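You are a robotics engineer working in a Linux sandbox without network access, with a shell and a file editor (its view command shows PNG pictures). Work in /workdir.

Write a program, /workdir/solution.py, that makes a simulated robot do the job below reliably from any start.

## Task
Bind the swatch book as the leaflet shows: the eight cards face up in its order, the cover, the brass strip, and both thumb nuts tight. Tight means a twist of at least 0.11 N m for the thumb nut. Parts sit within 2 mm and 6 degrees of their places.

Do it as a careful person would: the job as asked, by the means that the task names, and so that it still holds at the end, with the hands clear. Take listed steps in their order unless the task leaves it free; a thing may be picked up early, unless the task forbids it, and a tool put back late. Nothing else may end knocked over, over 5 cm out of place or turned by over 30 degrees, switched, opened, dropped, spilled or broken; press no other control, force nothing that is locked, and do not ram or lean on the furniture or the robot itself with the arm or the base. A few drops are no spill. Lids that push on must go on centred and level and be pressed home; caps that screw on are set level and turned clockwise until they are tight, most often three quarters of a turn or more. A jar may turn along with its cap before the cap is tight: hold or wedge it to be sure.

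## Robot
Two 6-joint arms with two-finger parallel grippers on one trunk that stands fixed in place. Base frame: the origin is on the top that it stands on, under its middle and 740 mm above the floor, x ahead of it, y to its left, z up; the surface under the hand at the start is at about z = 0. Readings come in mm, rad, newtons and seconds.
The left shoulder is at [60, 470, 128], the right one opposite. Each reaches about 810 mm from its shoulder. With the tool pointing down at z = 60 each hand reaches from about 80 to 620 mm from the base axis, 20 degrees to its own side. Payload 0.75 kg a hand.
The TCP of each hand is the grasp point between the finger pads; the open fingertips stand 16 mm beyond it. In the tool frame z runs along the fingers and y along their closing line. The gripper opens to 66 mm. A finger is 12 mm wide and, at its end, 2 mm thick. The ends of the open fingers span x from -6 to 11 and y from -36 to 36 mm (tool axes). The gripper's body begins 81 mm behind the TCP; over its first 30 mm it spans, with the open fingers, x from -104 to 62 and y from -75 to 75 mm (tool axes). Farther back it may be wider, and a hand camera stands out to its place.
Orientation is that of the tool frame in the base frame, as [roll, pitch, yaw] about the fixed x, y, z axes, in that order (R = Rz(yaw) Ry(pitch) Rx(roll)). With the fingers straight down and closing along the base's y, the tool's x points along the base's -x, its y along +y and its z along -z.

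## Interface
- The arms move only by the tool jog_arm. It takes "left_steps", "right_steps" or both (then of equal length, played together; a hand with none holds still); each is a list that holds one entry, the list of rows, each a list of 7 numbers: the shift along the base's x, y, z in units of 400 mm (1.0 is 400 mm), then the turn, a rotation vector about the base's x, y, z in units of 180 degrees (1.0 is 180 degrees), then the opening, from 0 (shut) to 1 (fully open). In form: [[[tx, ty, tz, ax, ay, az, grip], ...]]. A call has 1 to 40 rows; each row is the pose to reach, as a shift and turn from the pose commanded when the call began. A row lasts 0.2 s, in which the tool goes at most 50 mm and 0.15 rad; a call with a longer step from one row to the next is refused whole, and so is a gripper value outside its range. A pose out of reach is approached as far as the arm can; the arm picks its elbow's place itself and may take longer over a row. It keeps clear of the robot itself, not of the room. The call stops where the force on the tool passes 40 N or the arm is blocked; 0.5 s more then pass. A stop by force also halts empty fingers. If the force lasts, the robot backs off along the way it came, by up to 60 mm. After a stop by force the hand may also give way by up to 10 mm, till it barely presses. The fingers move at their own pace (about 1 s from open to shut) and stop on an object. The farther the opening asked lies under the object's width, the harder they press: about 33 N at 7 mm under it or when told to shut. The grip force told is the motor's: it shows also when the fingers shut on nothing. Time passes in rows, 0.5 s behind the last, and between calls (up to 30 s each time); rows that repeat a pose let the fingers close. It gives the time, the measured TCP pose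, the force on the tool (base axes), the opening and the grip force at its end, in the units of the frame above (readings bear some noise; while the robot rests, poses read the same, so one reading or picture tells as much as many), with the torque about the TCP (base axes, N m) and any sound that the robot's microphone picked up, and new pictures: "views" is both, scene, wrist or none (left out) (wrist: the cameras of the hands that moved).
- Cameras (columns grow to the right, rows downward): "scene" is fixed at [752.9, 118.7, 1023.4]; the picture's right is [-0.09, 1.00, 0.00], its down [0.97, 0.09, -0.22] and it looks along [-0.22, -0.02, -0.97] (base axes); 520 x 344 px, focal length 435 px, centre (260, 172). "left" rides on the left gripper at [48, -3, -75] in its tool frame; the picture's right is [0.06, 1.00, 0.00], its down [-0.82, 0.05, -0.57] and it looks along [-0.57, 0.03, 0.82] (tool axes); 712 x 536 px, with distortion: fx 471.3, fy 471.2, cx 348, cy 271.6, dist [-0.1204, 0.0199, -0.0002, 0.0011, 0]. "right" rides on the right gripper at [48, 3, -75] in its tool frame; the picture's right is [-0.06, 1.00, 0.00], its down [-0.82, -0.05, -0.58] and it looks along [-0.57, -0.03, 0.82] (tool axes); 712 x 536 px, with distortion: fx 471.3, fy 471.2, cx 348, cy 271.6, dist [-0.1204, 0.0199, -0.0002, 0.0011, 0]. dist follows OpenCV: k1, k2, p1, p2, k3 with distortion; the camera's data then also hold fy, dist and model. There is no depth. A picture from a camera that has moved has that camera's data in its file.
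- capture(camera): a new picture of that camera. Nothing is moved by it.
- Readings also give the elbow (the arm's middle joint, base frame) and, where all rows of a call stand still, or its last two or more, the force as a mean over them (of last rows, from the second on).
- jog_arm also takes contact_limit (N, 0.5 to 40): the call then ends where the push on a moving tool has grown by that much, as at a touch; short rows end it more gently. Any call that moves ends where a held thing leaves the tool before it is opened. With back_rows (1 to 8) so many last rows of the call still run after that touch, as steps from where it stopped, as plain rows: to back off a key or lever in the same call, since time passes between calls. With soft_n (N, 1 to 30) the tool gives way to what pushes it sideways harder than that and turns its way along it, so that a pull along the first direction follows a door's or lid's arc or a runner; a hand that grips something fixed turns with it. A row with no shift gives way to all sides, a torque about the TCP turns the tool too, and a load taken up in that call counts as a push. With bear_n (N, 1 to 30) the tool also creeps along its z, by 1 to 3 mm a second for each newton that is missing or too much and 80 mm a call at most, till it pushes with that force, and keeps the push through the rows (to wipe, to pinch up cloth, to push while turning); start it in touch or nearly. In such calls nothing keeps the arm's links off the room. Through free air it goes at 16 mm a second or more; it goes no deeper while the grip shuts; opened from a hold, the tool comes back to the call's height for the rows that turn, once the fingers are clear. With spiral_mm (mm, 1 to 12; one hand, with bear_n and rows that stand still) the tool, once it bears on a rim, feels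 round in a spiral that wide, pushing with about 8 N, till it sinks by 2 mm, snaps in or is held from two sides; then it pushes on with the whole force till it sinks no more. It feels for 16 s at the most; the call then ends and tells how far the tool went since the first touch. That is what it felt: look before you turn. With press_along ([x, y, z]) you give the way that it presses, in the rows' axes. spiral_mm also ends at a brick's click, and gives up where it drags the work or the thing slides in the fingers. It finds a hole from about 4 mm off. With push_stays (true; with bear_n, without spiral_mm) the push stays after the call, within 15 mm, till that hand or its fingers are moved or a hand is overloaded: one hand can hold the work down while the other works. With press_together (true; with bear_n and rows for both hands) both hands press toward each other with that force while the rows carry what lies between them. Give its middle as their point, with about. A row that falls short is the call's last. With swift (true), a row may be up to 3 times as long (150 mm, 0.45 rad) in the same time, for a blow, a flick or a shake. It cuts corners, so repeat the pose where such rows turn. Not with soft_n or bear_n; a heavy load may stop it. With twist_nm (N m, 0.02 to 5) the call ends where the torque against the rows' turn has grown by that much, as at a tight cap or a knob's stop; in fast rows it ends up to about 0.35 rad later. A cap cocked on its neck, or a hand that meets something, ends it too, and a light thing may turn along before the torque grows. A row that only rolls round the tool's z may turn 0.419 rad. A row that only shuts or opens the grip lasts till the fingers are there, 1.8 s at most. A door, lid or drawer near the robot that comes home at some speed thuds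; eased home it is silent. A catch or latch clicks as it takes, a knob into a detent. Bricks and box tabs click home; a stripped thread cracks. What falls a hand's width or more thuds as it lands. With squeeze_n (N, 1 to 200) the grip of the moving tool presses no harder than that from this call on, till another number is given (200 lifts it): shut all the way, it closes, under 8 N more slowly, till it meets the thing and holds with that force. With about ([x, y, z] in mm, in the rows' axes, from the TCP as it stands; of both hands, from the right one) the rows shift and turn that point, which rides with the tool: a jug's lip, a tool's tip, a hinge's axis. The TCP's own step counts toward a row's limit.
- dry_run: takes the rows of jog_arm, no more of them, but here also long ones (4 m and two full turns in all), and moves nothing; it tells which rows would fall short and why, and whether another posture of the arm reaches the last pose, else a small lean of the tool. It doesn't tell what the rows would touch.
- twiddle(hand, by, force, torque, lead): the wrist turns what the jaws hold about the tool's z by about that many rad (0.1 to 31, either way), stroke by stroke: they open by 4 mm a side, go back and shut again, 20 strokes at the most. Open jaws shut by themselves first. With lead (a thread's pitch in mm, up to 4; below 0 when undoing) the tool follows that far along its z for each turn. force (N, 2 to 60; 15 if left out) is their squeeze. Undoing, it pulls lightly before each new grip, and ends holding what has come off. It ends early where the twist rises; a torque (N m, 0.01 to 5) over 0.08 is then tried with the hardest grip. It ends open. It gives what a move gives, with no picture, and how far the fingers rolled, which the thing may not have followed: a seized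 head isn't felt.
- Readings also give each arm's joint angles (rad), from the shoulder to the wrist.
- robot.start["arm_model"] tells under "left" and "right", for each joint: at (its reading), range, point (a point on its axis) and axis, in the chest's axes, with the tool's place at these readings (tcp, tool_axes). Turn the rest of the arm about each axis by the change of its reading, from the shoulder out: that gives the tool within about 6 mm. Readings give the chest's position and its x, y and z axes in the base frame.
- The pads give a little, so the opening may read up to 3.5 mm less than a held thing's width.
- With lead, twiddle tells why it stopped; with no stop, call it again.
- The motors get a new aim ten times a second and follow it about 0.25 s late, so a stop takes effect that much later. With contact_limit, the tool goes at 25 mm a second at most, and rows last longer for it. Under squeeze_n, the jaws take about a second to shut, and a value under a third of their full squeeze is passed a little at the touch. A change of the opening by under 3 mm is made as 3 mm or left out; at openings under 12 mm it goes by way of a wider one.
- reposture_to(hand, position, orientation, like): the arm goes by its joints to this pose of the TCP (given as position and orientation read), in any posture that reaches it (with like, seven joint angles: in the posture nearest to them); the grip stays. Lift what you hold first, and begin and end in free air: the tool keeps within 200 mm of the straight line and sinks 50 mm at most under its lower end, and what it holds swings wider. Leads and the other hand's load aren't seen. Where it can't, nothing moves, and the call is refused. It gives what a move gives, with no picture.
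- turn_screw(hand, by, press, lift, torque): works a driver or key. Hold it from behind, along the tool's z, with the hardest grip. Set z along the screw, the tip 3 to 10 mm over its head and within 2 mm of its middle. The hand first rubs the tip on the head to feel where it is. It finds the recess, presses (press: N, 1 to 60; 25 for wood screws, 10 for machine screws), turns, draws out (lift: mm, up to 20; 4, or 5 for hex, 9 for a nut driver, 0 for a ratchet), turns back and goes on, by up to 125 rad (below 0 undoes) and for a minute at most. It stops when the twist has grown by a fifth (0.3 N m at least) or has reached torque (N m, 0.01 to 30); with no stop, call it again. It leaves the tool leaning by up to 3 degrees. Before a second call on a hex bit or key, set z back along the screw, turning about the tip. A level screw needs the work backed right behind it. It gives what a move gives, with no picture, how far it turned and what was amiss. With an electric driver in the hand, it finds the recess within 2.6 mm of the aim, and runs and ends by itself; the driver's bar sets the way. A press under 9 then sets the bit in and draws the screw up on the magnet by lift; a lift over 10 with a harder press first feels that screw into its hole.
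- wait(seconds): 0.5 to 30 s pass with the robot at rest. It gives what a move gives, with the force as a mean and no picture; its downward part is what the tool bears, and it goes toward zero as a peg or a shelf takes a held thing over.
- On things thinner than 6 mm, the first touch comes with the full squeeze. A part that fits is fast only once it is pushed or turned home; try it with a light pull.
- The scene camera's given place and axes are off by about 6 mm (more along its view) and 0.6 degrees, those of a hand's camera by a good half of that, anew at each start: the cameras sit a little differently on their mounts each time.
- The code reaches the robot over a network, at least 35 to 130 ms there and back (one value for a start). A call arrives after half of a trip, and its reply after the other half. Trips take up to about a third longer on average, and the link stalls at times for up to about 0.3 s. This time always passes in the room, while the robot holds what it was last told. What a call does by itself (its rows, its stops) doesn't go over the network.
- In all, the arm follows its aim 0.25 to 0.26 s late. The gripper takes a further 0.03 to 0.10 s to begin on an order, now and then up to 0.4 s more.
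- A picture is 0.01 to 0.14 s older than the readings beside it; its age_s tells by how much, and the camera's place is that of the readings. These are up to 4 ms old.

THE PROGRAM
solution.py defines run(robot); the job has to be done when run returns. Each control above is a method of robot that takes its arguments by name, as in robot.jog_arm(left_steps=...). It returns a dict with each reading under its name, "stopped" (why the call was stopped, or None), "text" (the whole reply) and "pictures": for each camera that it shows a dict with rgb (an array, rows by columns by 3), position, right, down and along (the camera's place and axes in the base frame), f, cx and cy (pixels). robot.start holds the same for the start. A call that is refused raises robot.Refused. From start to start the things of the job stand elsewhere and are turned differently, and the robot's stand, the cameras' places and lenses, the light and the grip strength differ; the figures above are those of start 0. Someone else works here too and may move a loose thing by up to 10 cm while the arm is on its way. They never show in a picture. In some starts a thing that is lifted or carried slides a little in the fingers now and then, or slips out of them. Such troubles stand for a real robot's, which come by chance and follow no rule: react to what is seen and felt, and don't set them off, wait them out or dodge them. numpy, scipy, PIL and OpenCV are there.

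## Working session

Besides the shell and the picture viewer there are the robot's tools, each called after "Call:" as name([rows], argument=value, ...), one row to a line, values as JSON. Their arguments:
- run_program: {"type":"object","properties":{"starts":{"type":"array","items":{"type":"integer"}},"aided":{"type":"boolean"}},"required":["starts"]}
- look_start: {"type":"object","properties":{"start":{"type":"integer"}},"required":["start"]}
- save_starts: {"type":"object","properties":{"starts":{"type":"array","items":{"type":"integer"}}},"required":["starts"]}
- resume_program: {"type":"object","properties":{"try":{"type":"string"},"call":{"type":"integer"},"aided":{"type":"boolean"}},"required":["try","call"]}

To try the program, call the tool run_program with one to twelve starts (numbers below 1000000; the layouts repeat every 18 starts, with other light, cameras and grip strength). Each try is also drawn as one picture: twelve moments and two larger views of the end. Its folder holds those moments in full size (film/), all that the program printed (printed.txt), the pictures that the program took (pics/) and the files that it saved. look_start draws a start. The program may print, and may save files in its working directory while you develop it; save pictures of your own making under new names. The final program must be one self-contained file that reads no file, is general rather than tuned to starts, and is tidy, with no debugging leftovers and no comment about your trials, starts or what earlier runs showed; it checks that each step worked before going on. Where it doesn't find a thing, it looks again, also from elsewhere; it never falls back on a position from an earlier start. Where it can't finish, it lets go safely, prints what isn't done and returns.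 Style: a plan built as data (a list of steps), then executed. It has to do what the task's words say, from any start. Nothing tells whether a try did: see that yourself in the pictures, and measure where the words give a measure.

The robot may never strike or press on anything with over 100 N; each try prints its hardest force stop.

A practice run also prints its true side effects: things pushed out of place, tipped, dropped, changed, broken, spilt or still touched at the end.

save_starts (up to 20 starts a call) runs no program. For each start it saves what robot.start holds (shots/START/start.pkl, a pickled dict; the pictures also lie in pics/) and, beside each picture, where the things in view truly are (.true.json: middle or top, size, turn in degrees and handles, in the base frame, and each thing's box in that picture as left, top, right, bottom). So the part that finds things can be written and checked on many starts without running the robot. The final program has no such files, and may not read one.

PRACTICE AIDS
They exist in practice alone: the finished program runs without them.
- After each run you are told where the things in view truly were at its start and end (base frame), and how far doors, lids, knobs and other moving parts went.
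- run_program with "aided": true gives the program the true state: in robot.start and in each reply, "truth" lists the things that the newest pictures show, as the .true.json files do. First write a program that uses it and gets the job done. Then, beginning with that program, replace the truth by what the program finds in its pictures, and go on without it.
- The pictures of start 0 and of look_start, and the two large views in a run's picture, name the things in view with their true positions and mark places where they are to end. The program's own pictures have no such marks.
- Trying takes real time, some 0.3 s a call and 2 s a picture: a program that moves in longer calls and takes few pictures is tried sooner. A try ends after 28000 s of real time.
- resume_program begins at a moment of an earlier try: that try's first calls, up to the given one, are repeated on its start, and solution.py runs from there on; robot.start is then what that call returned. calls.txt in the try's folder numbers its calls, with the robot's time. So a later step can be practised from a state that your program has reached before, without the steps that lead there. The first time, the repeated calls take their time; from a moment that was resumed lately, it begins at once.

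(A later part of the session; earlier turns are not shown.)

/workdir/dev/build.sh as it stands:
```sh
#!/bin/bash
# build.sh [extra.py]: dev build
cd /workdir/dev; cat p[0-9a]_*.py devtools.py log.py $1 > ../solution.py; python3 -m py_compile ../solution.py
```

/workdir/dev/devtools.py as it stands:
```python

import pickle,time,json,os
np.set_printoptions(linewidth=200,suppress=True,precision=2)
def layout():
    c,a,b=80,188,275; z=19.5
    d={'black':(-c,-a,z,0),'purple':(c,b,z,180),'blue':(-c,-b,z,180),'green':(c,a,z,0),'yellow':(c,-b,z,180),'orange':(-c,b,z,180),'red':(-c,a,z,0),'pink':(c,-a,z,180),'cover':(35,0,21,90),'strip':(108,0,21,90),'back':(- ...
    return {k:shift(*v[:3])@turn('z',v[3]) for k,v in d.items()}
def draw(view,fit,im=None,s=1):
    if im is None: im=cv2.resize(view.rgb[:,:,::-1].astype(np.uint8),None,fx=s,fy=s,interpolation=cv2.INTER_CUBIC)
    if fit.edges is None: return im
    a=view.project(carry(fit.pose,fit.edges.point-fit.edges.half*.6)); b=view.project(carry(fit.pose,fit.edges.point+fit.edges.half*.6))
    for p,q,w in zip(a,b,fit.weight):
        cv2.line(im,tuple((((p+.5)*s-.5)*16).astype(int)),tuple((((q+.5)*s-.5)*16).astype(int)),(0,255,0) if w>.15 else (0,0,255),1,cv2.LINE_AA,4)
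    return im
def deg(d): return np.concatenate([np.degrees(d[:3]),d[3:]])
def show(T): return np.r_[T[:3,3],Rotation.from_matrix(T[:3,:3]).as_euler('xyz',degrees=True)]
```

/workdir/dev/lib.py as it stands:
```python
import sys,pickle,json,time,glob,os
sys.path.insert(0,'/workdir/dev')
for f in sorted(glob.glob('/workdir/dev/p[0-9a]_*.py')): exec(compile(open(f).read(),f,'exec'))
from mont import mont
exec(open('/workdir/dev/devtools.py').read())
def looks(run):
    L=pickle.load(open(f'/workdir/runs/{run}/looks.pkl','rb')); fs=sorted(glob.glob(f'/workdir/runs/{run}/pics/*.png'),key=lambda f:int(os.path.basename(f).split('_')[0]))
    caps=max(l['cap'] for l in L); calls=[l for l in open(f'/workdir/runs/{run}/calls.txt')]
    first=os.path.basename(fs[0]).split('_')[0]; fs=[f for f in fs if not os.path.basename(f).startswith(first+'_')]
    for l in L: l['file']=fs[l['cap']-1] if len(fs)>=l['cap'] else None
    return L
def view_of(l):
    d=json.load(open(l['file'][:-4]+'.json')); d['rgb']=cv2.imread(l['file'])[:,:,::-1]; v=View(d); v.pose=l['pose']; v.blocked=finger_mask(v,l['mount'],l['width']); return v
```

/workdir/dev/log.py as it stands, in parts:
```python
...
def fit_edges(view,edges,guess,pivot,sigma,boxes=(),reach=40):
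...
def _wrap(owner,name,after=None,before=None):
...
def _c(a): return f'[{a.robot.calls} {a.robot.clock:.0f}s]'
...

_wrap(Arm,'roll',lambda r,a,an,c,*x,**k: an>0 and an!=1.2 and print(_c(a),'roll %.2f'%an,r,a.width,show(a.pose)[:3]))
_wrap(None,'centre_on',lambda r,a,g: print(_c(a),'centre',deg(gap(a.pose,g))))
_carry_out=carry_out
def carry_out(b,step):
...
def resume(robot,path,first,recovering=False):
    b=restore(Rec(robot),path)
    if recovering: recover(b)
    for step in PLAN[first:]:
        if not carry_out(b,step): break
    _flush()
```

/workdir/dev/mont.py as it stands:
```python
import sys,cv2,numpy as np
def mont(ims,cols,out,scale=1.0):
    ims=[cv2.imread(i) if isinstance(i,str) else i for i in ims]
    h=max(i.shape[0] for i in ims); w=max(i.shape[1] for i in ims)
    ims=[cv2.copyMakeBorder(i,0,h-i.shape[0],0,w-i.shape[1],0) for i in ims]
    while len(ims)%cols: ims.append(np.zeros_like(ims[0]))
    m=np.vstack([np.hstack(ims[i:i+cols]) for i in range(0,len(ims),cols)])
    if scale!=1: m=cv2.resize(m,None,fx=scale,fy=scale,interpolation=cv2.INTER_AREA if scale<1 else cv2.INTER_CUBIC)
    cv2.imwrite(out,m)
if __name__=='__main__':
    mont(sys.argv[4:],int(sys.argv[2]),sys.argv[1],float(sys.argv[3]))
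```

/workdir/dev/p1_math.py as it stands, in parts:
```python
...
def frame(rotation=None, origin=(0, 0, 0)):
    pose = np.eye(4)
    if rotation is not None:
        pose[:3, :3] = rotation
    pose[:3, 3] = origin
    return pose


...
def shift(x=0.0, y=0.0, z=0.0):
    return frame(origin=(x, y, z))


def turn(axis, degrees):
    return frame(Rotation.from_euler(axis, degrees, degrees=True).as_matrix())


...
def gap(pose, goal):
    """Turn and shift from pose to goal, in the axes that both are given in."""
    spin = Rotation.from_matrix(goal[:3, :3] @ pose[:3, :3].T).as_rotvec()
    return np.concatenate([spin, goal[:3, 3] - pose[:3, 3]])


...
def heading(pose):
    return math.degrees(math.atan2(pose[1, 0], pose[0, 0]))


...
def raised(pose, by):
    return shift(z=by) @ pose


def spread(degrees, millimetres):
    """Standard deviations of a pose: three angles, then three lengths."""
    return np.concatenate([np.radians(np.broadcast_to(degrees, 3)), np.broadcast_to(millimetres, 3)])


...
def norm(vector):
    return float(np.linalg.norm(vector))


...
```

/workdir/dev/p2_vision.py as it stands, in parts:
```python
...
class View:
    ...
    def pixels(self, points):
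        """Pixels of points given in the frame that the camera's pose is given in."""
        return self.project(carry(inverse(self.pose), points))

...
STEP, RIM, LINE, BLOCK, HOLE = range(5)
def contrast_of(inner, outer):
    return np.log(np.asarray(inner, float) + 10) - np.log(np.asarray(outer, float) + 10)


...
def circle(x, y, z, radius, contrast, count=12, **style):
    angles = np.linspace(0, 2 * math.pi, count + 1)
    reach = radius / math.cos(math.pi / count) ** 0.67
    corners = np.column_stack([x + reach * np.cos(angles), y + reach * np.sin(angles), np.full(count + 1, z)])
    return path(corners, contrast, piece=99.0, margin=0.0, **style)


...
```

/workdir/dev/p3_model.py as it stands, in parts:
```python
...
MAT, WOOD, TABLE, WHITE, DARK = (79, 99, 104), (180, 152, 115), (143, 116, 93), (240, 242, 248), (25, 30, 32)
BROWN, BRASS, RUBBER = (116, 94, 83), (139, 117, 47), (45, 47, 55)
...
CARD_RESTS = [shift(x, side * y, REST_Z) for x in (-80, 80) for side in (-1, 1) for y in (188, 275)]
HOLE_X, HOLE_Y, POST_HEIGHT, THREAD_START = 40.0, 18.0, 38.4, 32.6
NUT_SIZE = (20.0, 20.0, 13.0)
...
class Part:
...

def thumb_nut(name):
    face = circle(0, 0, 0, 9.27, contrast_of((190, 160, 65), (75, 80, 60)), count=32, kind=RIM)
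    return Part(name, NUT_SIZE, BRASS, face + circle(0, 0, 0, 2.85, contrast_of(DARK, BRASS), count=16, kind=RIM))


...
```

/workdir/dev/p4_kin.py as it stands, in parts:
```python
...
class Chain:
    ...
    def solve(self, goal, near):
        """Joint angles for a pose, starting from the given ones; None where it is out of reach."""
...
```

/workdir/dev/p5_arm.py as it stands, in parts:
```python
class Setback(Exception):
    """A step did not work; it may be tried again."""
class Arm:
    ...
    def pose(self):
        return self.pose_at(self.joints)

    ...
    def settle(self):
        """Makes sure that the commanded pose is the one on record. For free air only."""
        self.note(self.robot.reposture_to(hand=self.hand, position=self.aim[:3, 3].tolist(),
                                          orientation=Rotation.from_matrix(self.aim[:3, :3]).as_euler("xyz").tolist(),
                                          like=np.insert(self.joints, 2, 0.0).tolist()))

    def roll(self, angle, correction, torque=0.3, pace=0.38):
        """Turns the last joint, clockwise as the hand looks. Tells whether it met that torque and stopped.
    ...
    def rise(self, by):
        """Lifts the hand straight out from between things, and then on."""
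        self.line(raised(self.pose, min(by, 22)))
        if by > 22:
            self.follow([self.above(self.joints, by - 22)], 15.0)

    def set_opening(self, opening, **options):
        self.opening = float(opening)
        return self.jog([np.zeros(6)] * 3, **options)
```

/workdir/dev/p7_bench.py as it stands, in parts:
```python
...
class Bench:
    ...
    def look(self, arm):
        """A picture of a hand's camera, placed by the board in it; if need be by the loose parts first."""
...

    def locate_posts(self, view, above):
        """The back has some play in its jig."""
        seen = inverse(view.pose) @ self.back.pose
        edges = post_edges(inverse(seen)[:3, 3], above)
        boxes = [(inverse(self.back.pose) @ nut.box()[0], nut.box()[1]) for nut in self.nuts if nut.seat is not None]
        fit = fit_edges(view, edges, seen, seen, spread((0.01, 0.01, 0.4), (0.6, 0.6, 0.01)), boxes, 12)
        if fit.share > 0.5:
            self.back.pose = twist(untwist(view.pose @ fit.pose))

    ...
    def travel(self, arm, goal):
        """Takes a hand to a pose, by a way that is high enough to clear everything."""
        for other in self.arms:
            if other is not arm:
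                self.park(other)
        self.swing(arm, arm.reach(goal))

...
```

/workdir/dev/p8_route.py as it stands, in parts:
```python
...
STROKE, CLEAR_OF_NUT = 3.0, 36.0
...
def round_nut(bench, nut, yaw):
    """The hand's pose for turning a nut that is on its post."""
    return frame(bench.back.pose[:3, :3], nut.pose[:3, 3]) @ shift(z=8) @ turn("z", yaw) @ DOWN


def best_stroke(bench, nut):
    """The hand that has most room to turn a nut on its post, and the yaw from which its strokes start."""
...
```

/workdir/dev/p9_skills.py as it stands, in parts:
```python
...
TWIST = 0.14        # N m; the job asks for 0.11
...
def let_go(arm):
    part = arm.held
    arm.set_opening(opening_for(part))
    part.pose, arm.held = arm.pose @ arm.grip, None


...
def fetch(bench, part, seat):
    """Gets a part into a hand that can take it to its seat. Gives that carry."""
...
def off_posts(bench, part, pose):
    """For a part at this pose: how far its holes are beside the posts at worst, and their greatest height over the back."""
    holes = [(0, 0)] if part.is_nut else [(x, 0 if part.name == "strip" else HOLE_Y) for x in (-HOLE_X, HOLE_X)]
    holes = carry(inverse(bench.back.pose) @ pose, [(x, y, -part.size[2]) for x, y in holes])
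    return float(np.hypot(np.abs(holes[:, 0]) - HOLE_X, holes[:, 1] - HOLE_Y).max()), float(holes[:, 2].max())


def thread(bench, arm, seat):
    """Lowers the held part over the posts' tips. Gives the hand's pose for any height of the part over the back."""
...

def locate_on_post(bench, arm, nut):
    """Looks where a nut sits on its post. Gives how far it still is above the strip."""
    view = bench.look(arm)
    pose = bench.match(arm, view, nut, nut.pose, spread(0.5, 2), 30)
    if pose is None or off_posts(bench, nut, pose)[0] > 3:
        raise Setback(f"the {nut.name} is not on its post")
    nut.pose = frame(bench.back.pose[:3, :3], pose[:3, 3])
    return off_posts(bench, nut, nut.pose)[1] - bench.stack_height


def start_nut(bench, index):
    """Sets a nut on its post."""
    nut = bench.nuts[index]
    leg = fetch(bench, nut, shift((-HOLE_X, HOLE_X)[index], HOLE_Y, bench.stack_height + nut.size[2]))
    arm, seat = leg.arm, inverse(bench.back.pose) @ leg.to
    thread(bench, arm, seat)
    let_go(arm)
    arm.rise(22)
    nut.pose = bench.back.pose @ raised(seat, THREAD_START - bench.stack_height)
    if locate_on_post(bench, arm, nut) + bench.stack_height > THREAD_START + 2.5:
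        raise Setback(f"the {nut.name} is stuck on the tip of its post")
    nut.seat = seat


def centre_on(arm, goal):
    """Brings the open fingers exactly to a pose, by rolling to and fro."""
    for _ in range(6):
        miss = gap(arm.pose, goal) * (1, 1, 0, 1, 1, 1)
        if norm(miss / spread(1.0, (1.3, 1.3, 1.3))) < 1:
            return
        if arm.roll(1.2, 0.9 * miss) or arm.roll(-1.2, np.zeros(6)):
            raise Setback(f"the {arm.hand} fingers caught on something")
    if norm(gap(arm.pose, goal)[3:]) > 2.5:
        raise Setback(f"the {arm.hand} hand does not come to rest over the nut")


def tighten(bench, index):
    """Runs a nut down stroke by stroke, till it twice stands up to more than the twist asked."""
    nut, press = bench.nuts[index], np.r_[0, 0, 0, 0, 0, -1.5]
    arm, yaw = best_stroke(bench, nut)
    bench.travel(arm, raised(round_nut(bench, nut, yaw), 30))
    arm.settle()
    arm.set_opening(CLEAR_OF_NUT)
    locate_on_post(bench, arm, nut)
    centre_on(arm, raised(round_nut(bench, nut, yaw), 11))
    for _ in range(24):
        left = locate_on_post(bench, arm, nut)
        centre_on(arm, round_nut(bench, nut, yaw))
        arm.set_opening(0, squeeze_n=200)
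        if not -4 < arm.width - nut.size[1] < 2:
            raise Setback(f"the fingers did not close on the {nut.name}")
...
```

View /tmp/m.png

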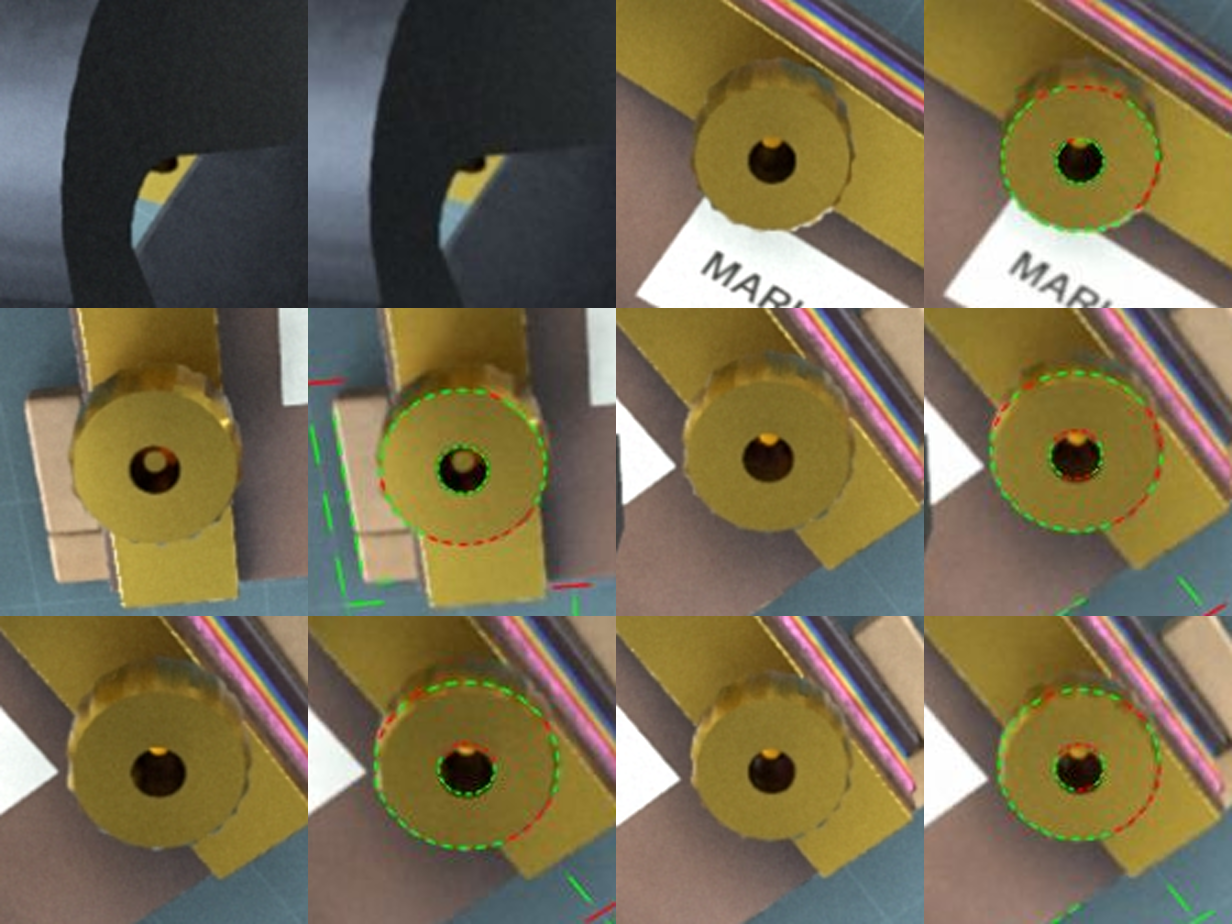

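```bash
cd /workdir/dev; python3 - <<'E'
s=open('p3_model.py').read()
s=s.replace("""    face = circle(0, 0, 0, 9.27, contrast_of((190, 160, 65), (75, 80, 60)), count=32, kind=RIM)
    return Part(name, NUT_SIZE, BRASS, face + circle(0, 0, 0, 2.85, contrast_of(DARK, BRASS), count=16, kind=RIM))
""","""    face = circle(0, 0, 0, 9.27, contrast_of((190, 160, 65), (75, 80, 60)), count=32, kind=RIM)
    return Part(name, NUT_SIZE, BRASS, face + nut_hole(RIM))
""").replace("def thumb_nut(name):","""def nut_hole(kind):
    return circle(0, 0, 0, 2.85, contrast_of(DARK, BRASS), count=16, kind=kind)


def thumb_nut(name):""")
s=s.replace("HOLE_X, HOLE_Y, POST_HEIGHT, THREAD_START = 40.0, 18.0, 38.4, 32.6","HOLE_X, HOLE_Y, POST_HEIGHT, THREAD_START, PITCH = 40.0, 18.0, 38.4, 32.6, 0.8")
open('p3_model.py','w').write(s)
s=open('p7_bench.py').read()
s=s.replace("""    def locate_posts(""","""    def sight_nut(self, arm, nut):
        \"\"\"Looks where a nut on its post is at the height on record; on brass only its hole shows well. Gives the eye.\"\"\"
        view = self.look(arm)
        seen = inverse(view.pose) @ nut.pose
        fit = fit_edges(view, nut_hole(STEP), seen, seen, spread(0.05, (2.5, 2.5, 0.05)), reach=36)
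        if fit.found < 9:
            raise Setback(f"the {nut.name} is not on its post")
        nut.pose = frame(self.back.pose[:3, :3], (view.pose @ fit.pose)[:3, 3])
        return view.pose[:3, 3]

    def locate_posts(""")
open('p7_bench.py','w').write(s)
s=open('p9_skills.py').read()
a=s.index("def locate_on_post")
s=s[:a]+'''def start_nut(bench, index):
    """Sets a nut on its post."""
    nut = bench.nuts[index]
    leg = fetch(bench, nut, shift((-HOLE_X, HOLE_X)[index], HOLE_Y, THREAD_START + nut.size[2]))
    arm, seat = leg.arm, inverse(bench.back.pose) @ leg.to
    thread(bench, arm, seat)
    let_go(arm)
    arm.rise(22)
    nut.pose = bench.back.pose @ seat
    bench.sight_nut(arm, nut)
    if off_posts(bench, nut, nut.pose)[0] > 2.6:
        raise Setback(f"the {nut.name} is stuck on the tip of its post")
    nut.seat = seat


def measure_nut(bench, arm, nut, yaw):
    """Sights a nut on its post from two sides. Gives how far it is above the strip."""
    crossing, pull = np.zeros((3, 3)), np.zeros(3)
    for angle in (math.degrees(STROKE), 0):
        bench.travel(arm, raised(round_nut(bench, nut, yaw - angle), 30))
        eye = bench.sight_nut(arm, nut)
        ray = nut.pose[:3, 3] - eye
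        across = np.eye(3) - np.outer(ray, ray) / (ray @ ray)
        crossing, pull = crossing + across, pull + across @ eye
    nut.pose = frame(nut.pose[:3, :3], np.linalg.solve(crossing, pull))
    return off_posts(bench, nut, nut.pose)[1] - bench.stack_height


def roll_freely(arm, angle, correction):
    if arm.roll(angle, correction):
        raise Setback(f"the {arm.hand} fingers caught on something")


def centre_on(arm, goal):
    """Brings the open fingers exactly to a pose, by rolling to and fro."""
    for attempt in range(6):
        miss = gap(arm.pose, goal) * (1, 1, 0, 1, 1, 1)
        if max(math.degrees(norm(miss[:2])), norm(miss[3:5]), abs(miss[5])) < 1.3 + 0.2 * attempt:
            return
        roll_freely(arm, 1.2, 0.85 * miss)
        roll_freely(arm, -1.2, np.zeros(6))
    raise Setback(f"the {arm.hand} hand does not come to rest over the nut")


def tighten(bench, index):
    """Runs a nut down stroke by stroke, till it twice stands up to more than the twist asked."""
    nut, feed, press = bench.nuts[index], PITCH * STROKE / math.tau, 1.2
    arm, yaw = best_stroke(bench, nut)
    left = measure_nut(bench, arm, nut, yaw)
    arm.settle()
    arm.set_opening(CLEAR_OF_NUT)
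    centre_on(arm, raised(round_nut(bench, nut, yaw), 11))
    for _ in range(math.ceil(max(left, 0) / feed) + 6):
        bench.sight_nut(arm, nut)
        centre_on(arm, round_nut(bench, nut, yaw))
        arm.set_opening(0, squeeze_n=200)
        if not -4 < arm.width - nut.size[1] < 2:
            raise Setback(f"the fingers did not close on the {nut.name}")
        start = arm.pose
        stopped = arm.roll(STROKE, np.r_[0, 0, 0, 0, 0, -feed - press], TWIST, pace=0.1 if left < 1.5 else 0.3)
        tight = stopped and arm.roll(0.3, np.zeros(6), TWIST, pace=0.04)
        arm.set_opening(CLEAR_OF_NUT)
        if tight:
            arm.rise(22)
            if measure_nut(bench, arm, nut, yaw) > 1.8:
                raise Setback(f"the {nut.name} is jammed above the strip")
            return
        turned = math.radians(heading(inverse(start) @ arm.pose @ turn("z", -90)) + 90)
        roll_freely(arm, -turned, np.r_[0, 0, 0, 0, 0, press])
        nut.pose, left = raised(nut.pose, -feed * (left > 0)), left - feed
    raise Setback(f"the {nut.name} does not get tight")
'''
open('p9_skills.py','w').write(s)
s=open('log.py').read()
s=s.replace("_carry_out=carry_out","_wrap(None,'measure_nut',lambda r,b,a,n,y: print(_c(a),'measure %.2f'%r,show(n.pose)[:3]))\n_carry_out=carry_out")
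s=s.replace("a.width,show(a.pose)[:3]))","a.width,show(a.pose)[:3]))").replace("an>0 and an!=1.2 and","r and").replace("_wrap(None,'centre_on',lambda r,a,g: print(_c(a),'centre',deg(gap(a.pose,g))))","_wrap(None,'centre_on',lambda r,a,g: print(_c(a),'centre',deg(gap(a.pose,g))[[0,1,3,4,5]]))")
open('log.py','w').write(s)
E
cat > xr.py <<'E'

def run(robot): resume(robot,'/workdir/runs/027_start0/cp838.pkl',14)
E
./build.sh xr.py
```

```text
(no output)
```

Call:
resume_program(try="027_start0", call=838, aided=true)

```text
start 0: the program ran to its end; ended at 1657 s after 107 calls; force stops 0; side effects: none; picture: runs/028_start0/film.png
truly, at the start (base frame, mm): black swatch card middle [380.0, -88.0, 18.0], turned 0.0 degrees; purple swatch card middle [540.0, 375.0, 18.0], turned 180.0 degrees; blue swatch card middle [380.0, -175.0, 18.0], turned 180.0 degrees; green swatch card middle [540.0, 288.0, 18.0], turned 0.0 degrees; yellow swatch card middle [540.0, -175.0, 18.0], turned 180.0 degrees; orange swatch card middle [380.0, 375.0, 18.0], turned 180.0 degrees; red swatch card middle [380.0, 288.0, 18.0], turned 0.0 degrees; pink swatch card middle [540.0, -88.0, 18.0], turned 180.0 degrees; swatch book cover middle [495.0, 100.0, 19.0], turned 90.0 degrees; brass strip middle [568.0, 100.0, 19.0], turned 90.0 degrees; thumb nut middle [315.0, -23.0, 16.0], turned -88.0 degrees; thumb nut middle [356.0, 217.0, 16.0], turned 23.0 degrees; swatch book leaflet middle [178.0, 74.0, 133.0], turned 93.0 degrees; swatch book back middle [385.0, 100.0, 32.0], turned 90.0 degrees; swatch work board middle [460.0, 100.0, 9.0], turned 90.0 degrees
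truly, at the end (base frame, mm): black swatch card middle [386.0, 99.0, 18.0], turned 90.0 degrees; purple swatch card middle [386.0, 100.0, 21.0], turned 90.0 degrees; blue swatch card middle [386.0, 100.0, 23.0], turned 90.0 degrees; green swatch card middle [386.0, 99.0, 26.0], turned 90.0 degrees; yellow swatch card middle [385.0, 99.0, 28.0], turned 90.0 degrees; orange swatch card middle [386.0, 99.0, 31.0], turned 90.0 degrees; red swatch card middle [386.0, 100.0, 33.0], turned 90.0 degrees; pink swatch card middle [386.0, 99.0, 36.0], turned 90.0 degrees; swatch book cover middle [386.0, 100.0, 39.0], turned 90.0 degrees; brass strip middle [368.0, 99.0, 43.0], turned 90.0 degrees; thumb nut middle [368.0, 140.0, 51.0], turned 129.0 degrees; thumb nut middle [368.0, 60.0, 51.0], turned 8.0 degrees; swatch book back middle [386.0, 100.0, 32.0], turned 90.0 degrees; swatch work board middle [460.0, 100.0, 9.0], turned 90.0 degrees; swatch book leaflet middle [178.0, 74.0, 133.0], turned 93.0 degrees
  o8 register r24 111 0.75 d [ 0.01  0.04  0.06  0.11 -0.11 -0.27]
  o8 sight_nut r36 11 0.69 d [-0.   -0.   -0.    0.99 -0.06  0.  ]
[890 1535s] centre [-0.12  0.06  0.74  0.84  0.56]
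[891 1537s] grip 18.8 33.4
  o9 register r24 110 0.75 d [-0.06  0.03  0.01  0.19  0.07 -0.21]
  o9 sight_nut r36 10 0.62 d [-0.   -0.   -0.   -0.46  0.18  0.  ]
[895 1545s] centre [-0.17 -0.1   0.61 -0.74  0.53]
[896 1547s] grip 18.5 33.2
  o10 register r24 109 0.76 d [-0.06  0.   -0.02 -0.02  0.08  0.26]
  o10 sight_nut r36 10 0.62 d [-0.   -0.   -0.    0.51  0.15  0.  ]
[900 1555s] centre [-0.03  0.11  0.15  0.48  0.77]
[901 1557s] grip 18.5 33.0
  o11 register r24 118 0.78 d [-0.02 -0.01  0.07 -0.09 -0.06 -0.07]
  o11 sight_nut r36 9 0.56 d [-0.   -0.   -0.   -0.51 -0.48  0.  ]
[907 1568s] centre [-0.19 -0.19  0.63 -1.23  0.26]
[908 1570s] grip 18.8 33.8
  o12 register r24 112 0.76 d [-0.06  0.07  0.06  0.04 -0.08 -0.06]
  o12 sight_nut r36 10 0.62 d [-0.   -0.   -0.    0.32  0.2   0.  ]
[912 1578s] centre [ 0.12 -0.15  0.71  0.27  0.02]
[913 1580s] grip 18.8 32.7
  o13 register r24 104 0.72 d [ 0.01 -0.02  0.05 -0.06 -0.11  0.  ]
  o13 sight_nut r36 9 0.56 d [-0.   -0.   -0.   -0.84 -0.28  0.  ]
[917 1587s] centre [ 0.03  0.1   0.22 -0.67 -0.07]
[918 1589s] grip 18.5 32.7
  o14 register r24 112 0.75 d [ 0.05  0.   -0.05  0.05 -0.13 -0.38]
  o14 sight_nut r36 11 0.69 d [-0.   -0.   -0.    0.6   0.01  0.  ]
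[924 1601s] centre [-0.05 -0.13  0.71 -0.17 -0.38]
[925 1603s] grip 18.8 33.4
  o15 register r24 112 0.78 d [-0.01 -0.01  0.02 -0.09 -0.09 -0.18]
  o15 sight_nut r36 12 0.75 d [-0.   -0.   -0.    0.41  0.11  0.  ]
[929 1616s] centre [-0.18 -0.07  0.54 -0.16 -0.23]
[930 1618s] grip 18.8 32.6
  STOP jog_arm stopped in row 26 (left hand): the torque grew by the amount asked; the commanded pose is now the measured one
[932 1630s] roll 3.00 True 18.2 [-92.16  41.66  66.09]
  STOP jog_arm stopped in row 5 (left hand): the torque grew by the amount asked; the commanded pose is now the measured one
[934 1632s] roll 0.30 True 18.2 [-92.73  40.45  66.23]
  o16 register r24 139 0.83 d [ 0.06 -0.09 -0.02  0.08  0.27  0.01]
  o16 sight_nut r36 14 0.88 d [ 0.    0.   -0.   -0.86  0.14  0.  ]
  o17 register r24 181 0.88 d [ 0.08 -0.01 -0.11  0.03  0.11  0.26]
  o17 sight_nut r36 14 0.88 d [-0.   -0.   -0.   -0.31  0.27  0.  ]
     off_posts 0.95 h 27.7 [39.78 17.08 40.68 -0.    0.   -0.  ]
[941 1645s] measure 0.48 [-92.68  39.59  57.68]
CHECKPOINT 941 1645s take the hands clear t1178
```

```bash
cd /workdir; grep -v "register\|match\|sink\|grip" runs/028_start0/printed.txt | cut -c1-150 | head -30
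```

```text
CHECKPOINT 838 0s tighten thumb nut 2 t546
  o1 sight_nut r36 16 1.00 d [-0.   -0.    0.   -0.26 -0.24 -0.  ]
  o2 sight_nut r36 13 0.81 d [-0.   -0.   -0.   -0.43  0.21  0.  ]
     off_posts 0.67 h 32.7 [39.56 17.49 45.74 -0.    0.   -0.  ]
[844 1457s] measure 5.54 [-93.09  39.37  62.74]
[852 1469s] centre [-0.33 -0.38  0.39 -1.29  0.94]
  o3 sight_nut r36 14 0.88 d [-0.   -0.   -0.    0.03  0.06  0.  ]
[859 1479s] centre [ 0.03 -0.02  0.12 -0.19 -0.21]
  o4 sight_nut r36 15 0.94 d [-0.   -0.   -0.   -0.03 -0.11  0.  ]
[864 1488s] centre [ 0.09 -0.04  0.6  -0.13  0.48]
  o5 sight_nut r36 13 0.81 d [-0.   -0.   -0.    0.05  0.6   0.  ]
[871 1501s] centre [-0.21  0.    0.09 -0.45  1.02]
  o6 sight_nut r36 14 0.88 d [-0.    0.   -0.    0.99 -0.7   0.  ]
[878 1513s] centre [-0.14 -0.05  1.09  0.83  0.9 ]
  o7 sight_nut r36 11 0.69 d [-0.   -0.   -0.   -0.84 -0.35  0.  ]
[883 1522s] centre [-0.24 -0.08  0.27 -1.23  0.94]
  o8 sight_nut r36 11 0.69 d [-0.   -0.   -0.    0.99 -0.06  0.  ]
[890 1535s] centre [-0.12  0.06  0.74  0.84  0.56]
  o9 sight_nut r36 10 0.62 d [-0.   -0.   -0.   -0.46  0.18  0.  ]
[895 1545s] centre [-0.17 -0.1   0.61 -0.74  0.53]
  o10 sight_nut r36 10 0.62 d [-0.   -0.   -0.    0.51  0.15  0.  ]
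[900 1555s] centre [-0.03  0.11  0.15  0.48  0.77]
  o11 sight_nut r36 9 0.56 d [-0.   -0.   -0.   -0.51 -0.48  0.  ]
[907 1568s] centre [-0.19 -0.19  0.63 -1.23  0.26]
  o12 sight_nut r36 10 0.62 d [-0.   -0.   -0.    0.32  0.2   0.  ]
[912 1578s] centre [ 0.12 -0.15  0.71  0.27  0.02]
  o13 sight_nut r36 9 0.56 d [-0.   -0.   -0.   -0.84 -0.28  0.  ]
[917 1587s] centre [ 0.03  0.1   0.22 -0.67 -0.07]
  o14 sight_nut r36 11 0.69 d [-0.   -0.   -0.    0.6   0.01  0.  ]
[924 1601s] centre [-0.05 -0.13  0.71 -0.17 -0.38]
```

```bash
cd /workdir/dev; cat > /tmp/a.py <<'E'
exec(open('/workdir/dev/lib.py').read())
L=looks('028_start0'); ims=[]
for l in L:
    if l['n'] in (3,7,11,13,15,17):
        v=view_of(l); P=l['parts']['second thumb nut'][0]
        p=v.pixels(P[:3,3]).astype(int)
        for f in (l['file'],f"/workdir/runs/028_start0/o{l['n']:03d}.jpg"):
            im=cv2.imread(f); ims.append(cv2.resize(im[p[1]-30:p[1]+30,p[0]-30:p[0]+30],None,fx=4,fy=4,interpolation=cv2.INTER_CUBIC))
mont(ims,4,'/tmp/m.png')
E
python3 /tmp/a.py; ls -la --time-style=full-iso ../runs/028_start0/o*.jpg | awk '{print $7}' | cut -c1-8 | tr '\n' ' '; nproc; ps aux --sort=-%cpu | head -5 | cut -c1-200
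```

```text
05:13:24 05:13:31 05:14:14 05:14:55 05:15:33 05:16:15 05:16:50 05:17:26 05:18:04 05:18:43 05:19:16 05:19:50 05:20:26 05:21:46 05:23:44 05:23:48 05:23:48 2
USER       PID %CPU %MEM    VSZ   RSS TTY      STAT START   TIME COMMAND
root         1  0.2  0.3  65444 13228 ?        S<Ll 01:40   0:33 /process_api --firecracker-init --addr 0.0.0.0:2024 --max-ws-buffer-size 32768 --block-local-connections --log-vsock-port 5002 --contro
root      4267  0.1  0.0      0     0 ?        I    05:23   0:00 [kdamond.0]
root      4194  0.0  0.0      0     0 ?        I    05:02   0:00 [kworker/1:1-cgroup_pidlist_destroy]
```

View /tmp/m.png

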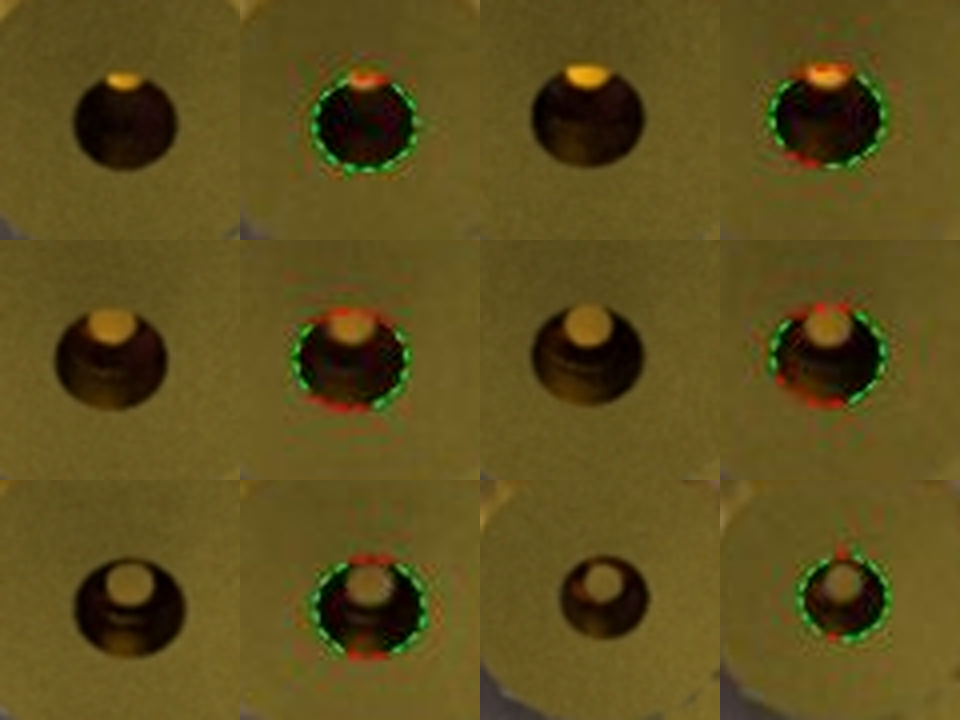

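```bash
cd /workdir/dev; sed -i 's/return circle(0, 0, 0, 2.85, contrast_of(DARK, BRASS), count=16, kind=kind)/return circle(0, 0, 0, 2.85, contrast_of((40, 30, 15), BRASS), count=16, kind=kind)/' p3_model.py; sed -i 's/if fit.found < 9:/if fit.found < 7:/' p7_bench.py
cat >> log.py <<'E'
import builtins
_logf=open('log.txt','w',buffering=1)
def print(*a,**k):
    builtins.print(*a,file=_logf)
    if a and str(a[0]).startswith(('Trouble','Not done','The swatch','real')): builtins.print(*a)
E
./build.sh
```

```text
(no output)
```

Call:
run_program(starts=[20,27,23], aided=true)

```text
start 20: the program ran to its end; ended at 350 s after 210 calls; force stops 0; side effects: none; picture: runs/029_start20/film.png
truly, at the start (base frame, mm): black swatch card middle [380.0, -138.0, 18.0], turned 0.0 degrees; purple swatch card middle [540.0, 325.0, 18.0], turned -180.0 degrees; blue swatch card middle [380.0, -225.0, 18.0], turned -180.0 degrees; green swatch card middle [540.0, 238.0, 18.0], turned 0.0 degrees; yellow swatch card middle [540.0, -225.0, 18.0], turned -180.0 degrees; orange swatch card middle [380.0, 325.0, 18.0], turned -180.0 degrees; red swatch card middle [380.0, 238.0, 18.0], turned 0.0 degrees; pink swatch card middle [540.0, -138.0, 18.0], turned -180.0 degrees; swatch book cover middle [495.0, 50.0, 19.0], turned 90.0 degrees; brass strip middle [568.0, 50.0, 19.0], turned 90.0 degrees; thumb nut middle [312.0, 105.0, 16.0], turned -103.0 degrees; thumb nut middle [369.0, 173.0, 16.0], turned 21.0 degrees; swatch book leaflet middle [171.0, 25.0, 133.0], turned 89.0 degrees; swatch book back middle [385.0, 50.0, 32.0], turned 90.0 degrees; swatch work board middle [460.0, 50.0, 9.0], turned 90.0 degrees
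truly, at the end (base frame, mm): black swatch card middle [385.0, 50.0, 18.0], turned 89.0 degrees; purple swatch card middle [385.0, 51.0, 21.0], turned 90.0 degrees; blue swatch card middle [386.0, 50.0, 23.0], turned 90.0 degrees; green swatch card middle [540.0, 238.0, 18.0], turned 0.0 degrees; yellow swatch card middle [540.0, -225.0, 18.0], turned 180.0 degrees; orange swatch card middle [380.0, 325.0, 18.0], turned 180.0 degrees; red swatch card middle [380.0, 238.0, 18.0], turned 0.0 degrees; pink swatch card middle [540.0, -138.0, 18.0], turned 180.0 degrees; swatch book cover middle [495.0, 50.0, 19.0], turned 90.0 degrees; brass strip middle [568.0, 50.0, 19.0], turned 90.0 degrees; thumb nut middle [312.0, 105.0, 16.0], turned -103.0 degrees; thumb nut middle [369.0, 173.0, 16.0], turned 21.0 degrees
Trouble with 'put the blue on the posts': the blue does not lie flat on the stack
Trouble with 'put the blue on the posts': the blue is not to be seen
Trouble with 'put the blue on the posts': the blue is not to be seen
Trouble with 'put the blue on the posts': the blue is not to be seen
Trouble with 'put the blue on the posts': the blue is not to be seen
Not done: put the blue on the posts; put the green on the posts; put the yellow on the posts; put the orange on the posts; put the red on the posts; put the pink on the posts; put the cover on the posts; put the strip on the posts; set thumb nut 1 on its post; set thumb nut 2 on its post; tighten thumb nut 1; tighten thumb nut 2; take the hands clear
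real 309.2761070728302 cpu 20.692558069

start 27: the program ran to its end; ended at 171 s after 82 calls; force stops 0; side effects: none; picture: runs/029_start27/film.png
truly, at the start (base frame, mm): black swatch card middle [380.0, -88.0, 18.0], turned 0.0 degrees; purple swatch card middle [540.0, 375.0, 18.0], turned 180.0 degrees; blue swatch card middle [380.0, -175.0, 18.0], turned 180.0 degrees; green swatch card middle [540.0, 288.0, 18.0], turned 0.0 degrees; yellow swatch card middle [540.0, -175.0, 18.0], turned 180.0 degrees; orange swatch card middle [380.0, 375.0, 18.0], turned 180.0 degrees; red swatch card middle [380.0, 288.0, 18.0], turned 0.0 degrees; pink swatch card middle [540.0, -88.0, 18.0], turned 180.0 degrees; swatch book cover middle [495.0, 100.0, 19.0], turned 90.0 degrees; brass strip middle [568.0, 100.0, 19.0], turned 90.0 degrees; thumb nut middle [614.0, 172.0, 16.0], turned -96.0 degrees; thumb nut middle [366.0, 215.0, 16.0], turned 123.0 degrees; swatch book leaflet middle [181.0, 157.0, 133.0], turned 93.0 degrees; swatch book back middle [385.0, 100.0, 32.0], turned 90.0 degrees; swatch work board middle [460.0, 100.0, 9.0], turned 90.0 degrees
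truly, at the end (base frame, mm): black swatch card middle [386.0, 99.0, 18.0], turned 90.0 degrees; purple swatch card middle [540.0, 375.0, 18.0], turned 180.0 degrees; blue swatch card middle [380.0, -175.0, 18.0], turned 180.0 degrees; green swatch card middle [540.0, 288.0, 18.0], turned 0.0 degrees; yellow swatch card middle [540.0, -175.0, 18.0], turned 180.0 degrees; orange swatch card middle [380.0, 375.0, 18.0], turned 180.0 degrees; red swatch card middle [380.0, 288.0, 18.0], turned 0.0 degrees; pink swatch card middle [540.0, -88.0, 18.0], turned 180.0 degrees; swatch book cover middle [495.0, 100.0, 19.0], turned 90.0 degrees; brass strip middle [568.0, 100.0, 19.0], turned 90.0 degrees; thumb nut middle [614.0, 172.0, 16.0], turned -96.0 degrees; thumb nut middle [366.0, 215.0, 16.0], turned 123.0 degrees; swatch book leaflet middle [181.0, 157.0, 133.0], turned 93.0 degrees; swatch book back middle [386.0, 99.0, 32.0], turned 90.0 degrees; swatch work board middle [460.0, 100.0, 9.0], turned 90.0 degrees
Trouble with 'put the black on the posts': the black does not lie flat on the stack
Trouble with 'put the black on the posts': the black is not to be seen
Trouble with 'put the black on the posts': the black is not to be seen
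Trouble with 'put the black on the posts': the black is not to be seen
Trouble with 'put the black on the posts': the black is not to be seen
Not done: put the black on the posts; put the purple on the posts; put the blue on the posts; put the green on the posts; put the yellow on the posts; put the orange on the posts; put the red on the posts; put the pink on the posts; put the cover on the posts; put the strip on the posts; set thumb nut 1 on its post; set thumb nut 2 on its post; tighten thumb nut 1; tighten thumb nut 2; take the hands clear
real 139.804297208786 cpu 17.122060465

start 23: the program ran to its end; ended at 158 s after 79 calls; force stops 0; side effects: none; picture: runs/029_start23/film.png
truly, at the start (base frame, mm): black swatch card middle [380.0, -138.0, 18.0], turned 0.0 degrees; purple swatch card middle [540.0, 325.0, 18.0], turned 180.0 degrees; blue swatch card middle [380.0, -225.0, 18.0], turned 180.0 degrees; green swatch card middle [540.0, 238.0, 18.0], turned 0.0 degrees; yellow swatch card middle [540.0, -225.0, 18.0], turned 180.0 degrees; orange swatch card middle [380.0, 325.0, 18.0], turned 180.0 degrees; red swatch card middle [380.0, 238.0, 18.0], turned 0.0 degrees; pink swatch card middle [540.0, -138.0, 18.0], turned 180.0 degrees; swatch book cover middle [495.0, 50.0, 19.0], turned 90.0 degrees; brass strip middle [568.0, 50.0, 19.0], turned 90.0 degrees; thumb nut middle [350.0, 159.0, 16.0], turned -111.0 degrees; thumb nut middle [505.0, -73.0, 16.0], turned -165.0 degrees; swatch book leaflet middle [174.0, 22.0, 133.0], turned 88.0 degrees; swatch book back middle [385.0, 50.0, 32.0], turned 90.0 degrees; swatch work board middle [460.0, 50.0, 9.0], turned 90.0 degrees
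truly, at the end (base frame, mm): black swatch card middle [385.0, 50.0, 18.0], turned 90.0 degrees; purple swatch card middle [540.0, 325.0, 18.0], turned 180.0 degrees; blue swatch card middle [380.0, -225.0, 18.0], turned 180.0 degrees; green swatch card middle [540.0, 238.0, 18.0], turned 0.0 degrees; yellow swatch card middle [540.0, -225.0, 18.0], turned 180.0 degrees; orange swatch card middle [380.0, 325.0, 18.0], turned 180.0 degrees; red swatch card middle [380.0, 238.0, 18.0], turned 0.0 degrees; pink swatch card middle [540.0, -138.0, 18.0], turned 180.0 degrees; swatch book cover middle [495.0, 50.0, 19.0], turned 90.0 degrees; brass strip middle [568.0, 50.0, 19.0], turned 90.0 degrees; thumb nut middle [350.0, 159.0, 16.0], turned -111.0 degrees; thumb nut middle [505.0, -73.0, 16.0], turned -165.0 degrees
Trouble with 'put the black on the posts': the black does not lie flat on the stack
Trouble with 'put the black on the posts': the black is not to be seen
Trouble with 'put the black on the posts': the black is not to be seen
Trouble with 'put the black on the posts': the black is not to be seen
Trouble with 'put the black on the posts': the black is not to be seen
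Not done: put the black on the posts; put the purple on the posts; put the blue on the posts; put the green on the posts; put the yellow on the posts; put the orange on the posts; put the red on the posts; put the pink on the posts; put the cover on the posts; put the strip on the posts; set thumb nut 1 on its post; set thumb nut 2 on its post; tighten thumb nut 1; tighten thumb nut 2; take the hands clear
real 125.87105679512024 cpu 16.588500837
```

```bash
cd /workdir/runs; ls -d 029* 03*; for d in 029* 03*; do echo $d; grep "CHECK\|STOP\|Trouble" $d/log.txt | cut -c1-140; done
```

```text
029_start20
029_start23
029_start27
029_start20
CHECKPOINT 0 0s find the kit t1
CHECKPOINT 24 57s put the black on the posts t35
CHECKPOINT 76 135s put the purple on the posts t112
CHECKPOINT 152 246s put the blue on the posts t216
Trouble with 'put the blue on the posts': the blue does not lie flat on the stack
CHECKPOINT 197 322s before recover
Trouble with 'put the blue on the posts': the blue is not to be seen
CHECKPOINT 207 344s before recover
Trouble with 'put the blue on the posts': the blue is not to be seen
CHECKPOINT 208 344s before recover
Trouble with 'put the blue on the posts': the blue is not to be seen
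CHECKPOINT 209 344s before recover
Trouble with 'put the blue on the posts': the blue is not to be seen
029_start23
CHECKPOINT 0 0s find the kit t1
CHECKPOINT 24 59s put the black on the posts t36
Trouble with 'put the black on the posts': the black does not lie flat on the stack
CHECKPOINT 66 128s before recover
Trouble with 'put the black on the posts': the black is not to be seen
CHECKPOINT 76 151s before recover
Trouble with 'put the black on the posts': the black is not to be seen
CHECKPOINT 77 151s before recover
Trouble with 'put the black on the posts': the black is not to be seen
CHECKPOINT 78 151s before recover
Trouble with 'put the black on the posts': the black is not to be seen
029_start27
CHECKPOINT 0 0s find the kit t2
CHECKPOINT 24 59s put the black on the posts t37
Trouble with 'put the black on the posts': the black does not lie flat on the stack
CHECKPOINT 69 140s before recover
Trouble with 'put the black on the posts': the black is not to be seen
CHECKPOINT 79 164s before recover
Trouble with 'put the black on the posts': the black is not to be seen
CHECKPOINT 80 164s before recover
Trouble with 'put the black on the posts': the black is not to be seen
CHECKPOINT 81 164s before recover
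Trouble with 'put the black on the posts': the black is not to be seen
03*ls: cannot access '03*': No such file or directory
grep: 03*/log.txt: No such file or directory
```

```bash
cd /workdir/runs; for d in 029*; do echo $d; grep -B14 "does not lie flat" $d/log.txt | cut -c1-140; done; ls -la --time-style=full-iso 029*/cp0.pkl | awk '{print $7}'
```

```text
029_start20
  o31 register r24 99 0.85 d [-0.01  0.   -0.1  -0.45 -0.08  0.05]
  o31 match blue r40 90 0.96 d [-0.05 -0.08 -0.01 -0.01 -0.01  0.08]
     off_posts 0.53 h 42.1 [ 0.53  0.1  44.3  -0.32 -0.46  0.15]
[185 308s] sink right [-0.4   0.38 -0.01 -0.21 -0.77 -0.53]
[187 310s] sink right [-0.29  0.4  -0.03 -0.23  1.44 -0.3 ]
  o32 register r24 95 0.89 d [-0.07 -0.    0.02 -0.43 -0.02  0.07]
  o32 match blue r40 90 0.96 d [-0.11  0.08 -0.01  0.04  0.01 -0.05]
     off_posts 1.19 h 31.9 [-1.14 -0.26 34.25 -0.48 -0.21  0.05]
[193 317s] sink right [-0.2   0.48  0.2  -1.05  0.58 -0.36]
  o33 register r24 219 0.86 d [-0.02  0.02 -0.05  0.19 -0.21  0.35]
  o33 locate_posts r12 26 0.96 d [ 0.   -0.    0.15 -0.16 -0.42 -0.  ]
     back [-75.     0.19  17.    -0.     0.    89.89]
  o33 match blue r20 98 0.95 d [ 3.76  0.17 -0.22  0.42 -0.72  2.08]
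     off_posts 0.89 h 8.2 [ 0.42 -0.72  9.28  3.76  0.18 -0.21]
Trouble with 'put the blue on the posts': the blue does not lie flat on the stack
029_start23
  o13 register r24 121 0.86 d [ 0.02  0.1  -0.08 -0.25 -0.25  0.07]
  o13 match black r40 73 1.00 d [-0.01 -0.02 -0.    0.01 -0.    0.01]
     off_posts 0.75 h 40.7 [-0.32  0.57 42.6   0.4   0.5  -0.16]
[54 114s] sink right [ 0.38 -0.29  0.17 -0.39 -0.05 -0.54]
[56 116s] sink right [ 0.43 -0.3   0.21 -1.13 -0.5   0.75]
  o14 register r24 127 0.90 d [-0.08 -0.04  0.03 -0.03  0.18 -0.24]
  o14 match black r40 71 0.97 d [-0.06 -0.05  0.01 -0.04  0.01  0.01]
     off_posts 1.24 h 30.6 [ 0.45 -1.03 32.71  0.26  0.36 -0.18]
[62 123s] sink right [ 0.23 -0.25 -0.11 -0.3   0.3  -0.21]
  o15 register r24 234 0.83 d [-0.05 -0.07  0.13 -0.18  0.32  0.12]
  o15 locate_posts r12 27 0.87 d [ 0.    0.    0.07  0.35 -0.37 -0.  ]
     back [-74.63   0.35  17.     0.     0.    90.07]
  o15 match black r20 67 0.87 d [ 4.58  0.15 -0.11 -0.15 -0.31  2.05]
     off_posts 0.27 h 3.6 [-0.15 -0.31  4.45  4.58  0.16 -0.11]
Trouble with 'put the black on the posts': the black does not lie flat on the stack
029_start27
  o13 register r24 94 0.85 d [-0.05  0.07  0.1   0.01 -0.03 -0.04]
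  o13 match black r40 70 0.97 d [ 0.13  0.01 -0.   -0.   -0.   -0.01]
     off_posts 0.54 h 40.0 [-0.55 -0.02 42.29  0.41  0.04 -0.04]
[56 123s] sink right [ 0.04 -0.41  0.04 -0.06  0.54 -0.51]
[58 126s] sink right [-0.07 -0.4   0.05 -0.5   1.01  0.8 ]
  o14 register r24 92 0.85 d [-0.01  0.05 -0.01  0.12 -0.01 -0.18]
  o14 match black r40 67 0.93 d [ 0.07  0.19  0.    0.01  0.   -0.15]
     off_posts 1.11 h 30.6 [-1.01 -0.48 32.75  0.47  0.14 -0.05]
[65 134s] sink right [ 0.1  -0.34  0.   -1.6   0.81  0.37]
  o15 register r24 186 0.89 d [-0.03 -0.12 -0.04 -0.27 -0.21  0.55]
  o15 locate_posts r12 20 0.95 d [ 0.    0.    0.23 -0.75 -0.41  0.  ]
     back [-74.59  -0.75  17.     0.     0.    90.23]
  o15 match black r20 79 0.81 d [ 7.32  0.02 -0.33  0.52 -0.78  3.02]
     off_posts 1.06 h 5.4 [ 0.52 -0.78  5.42  7.32  0.04 -0.33]
Trouble with 'put the black on the posts': the black does not lie flat on the stack
05:25:24.604324562
05:25:24.809269008
05:25:24.515379034
```

```bash
cd /workdir/runs; python3 ../dev/mont.py /tmp/m.png 2 0.9 029_start27/o015.jpg 029_start20/o033.jpg
```

```text
(no output)
```

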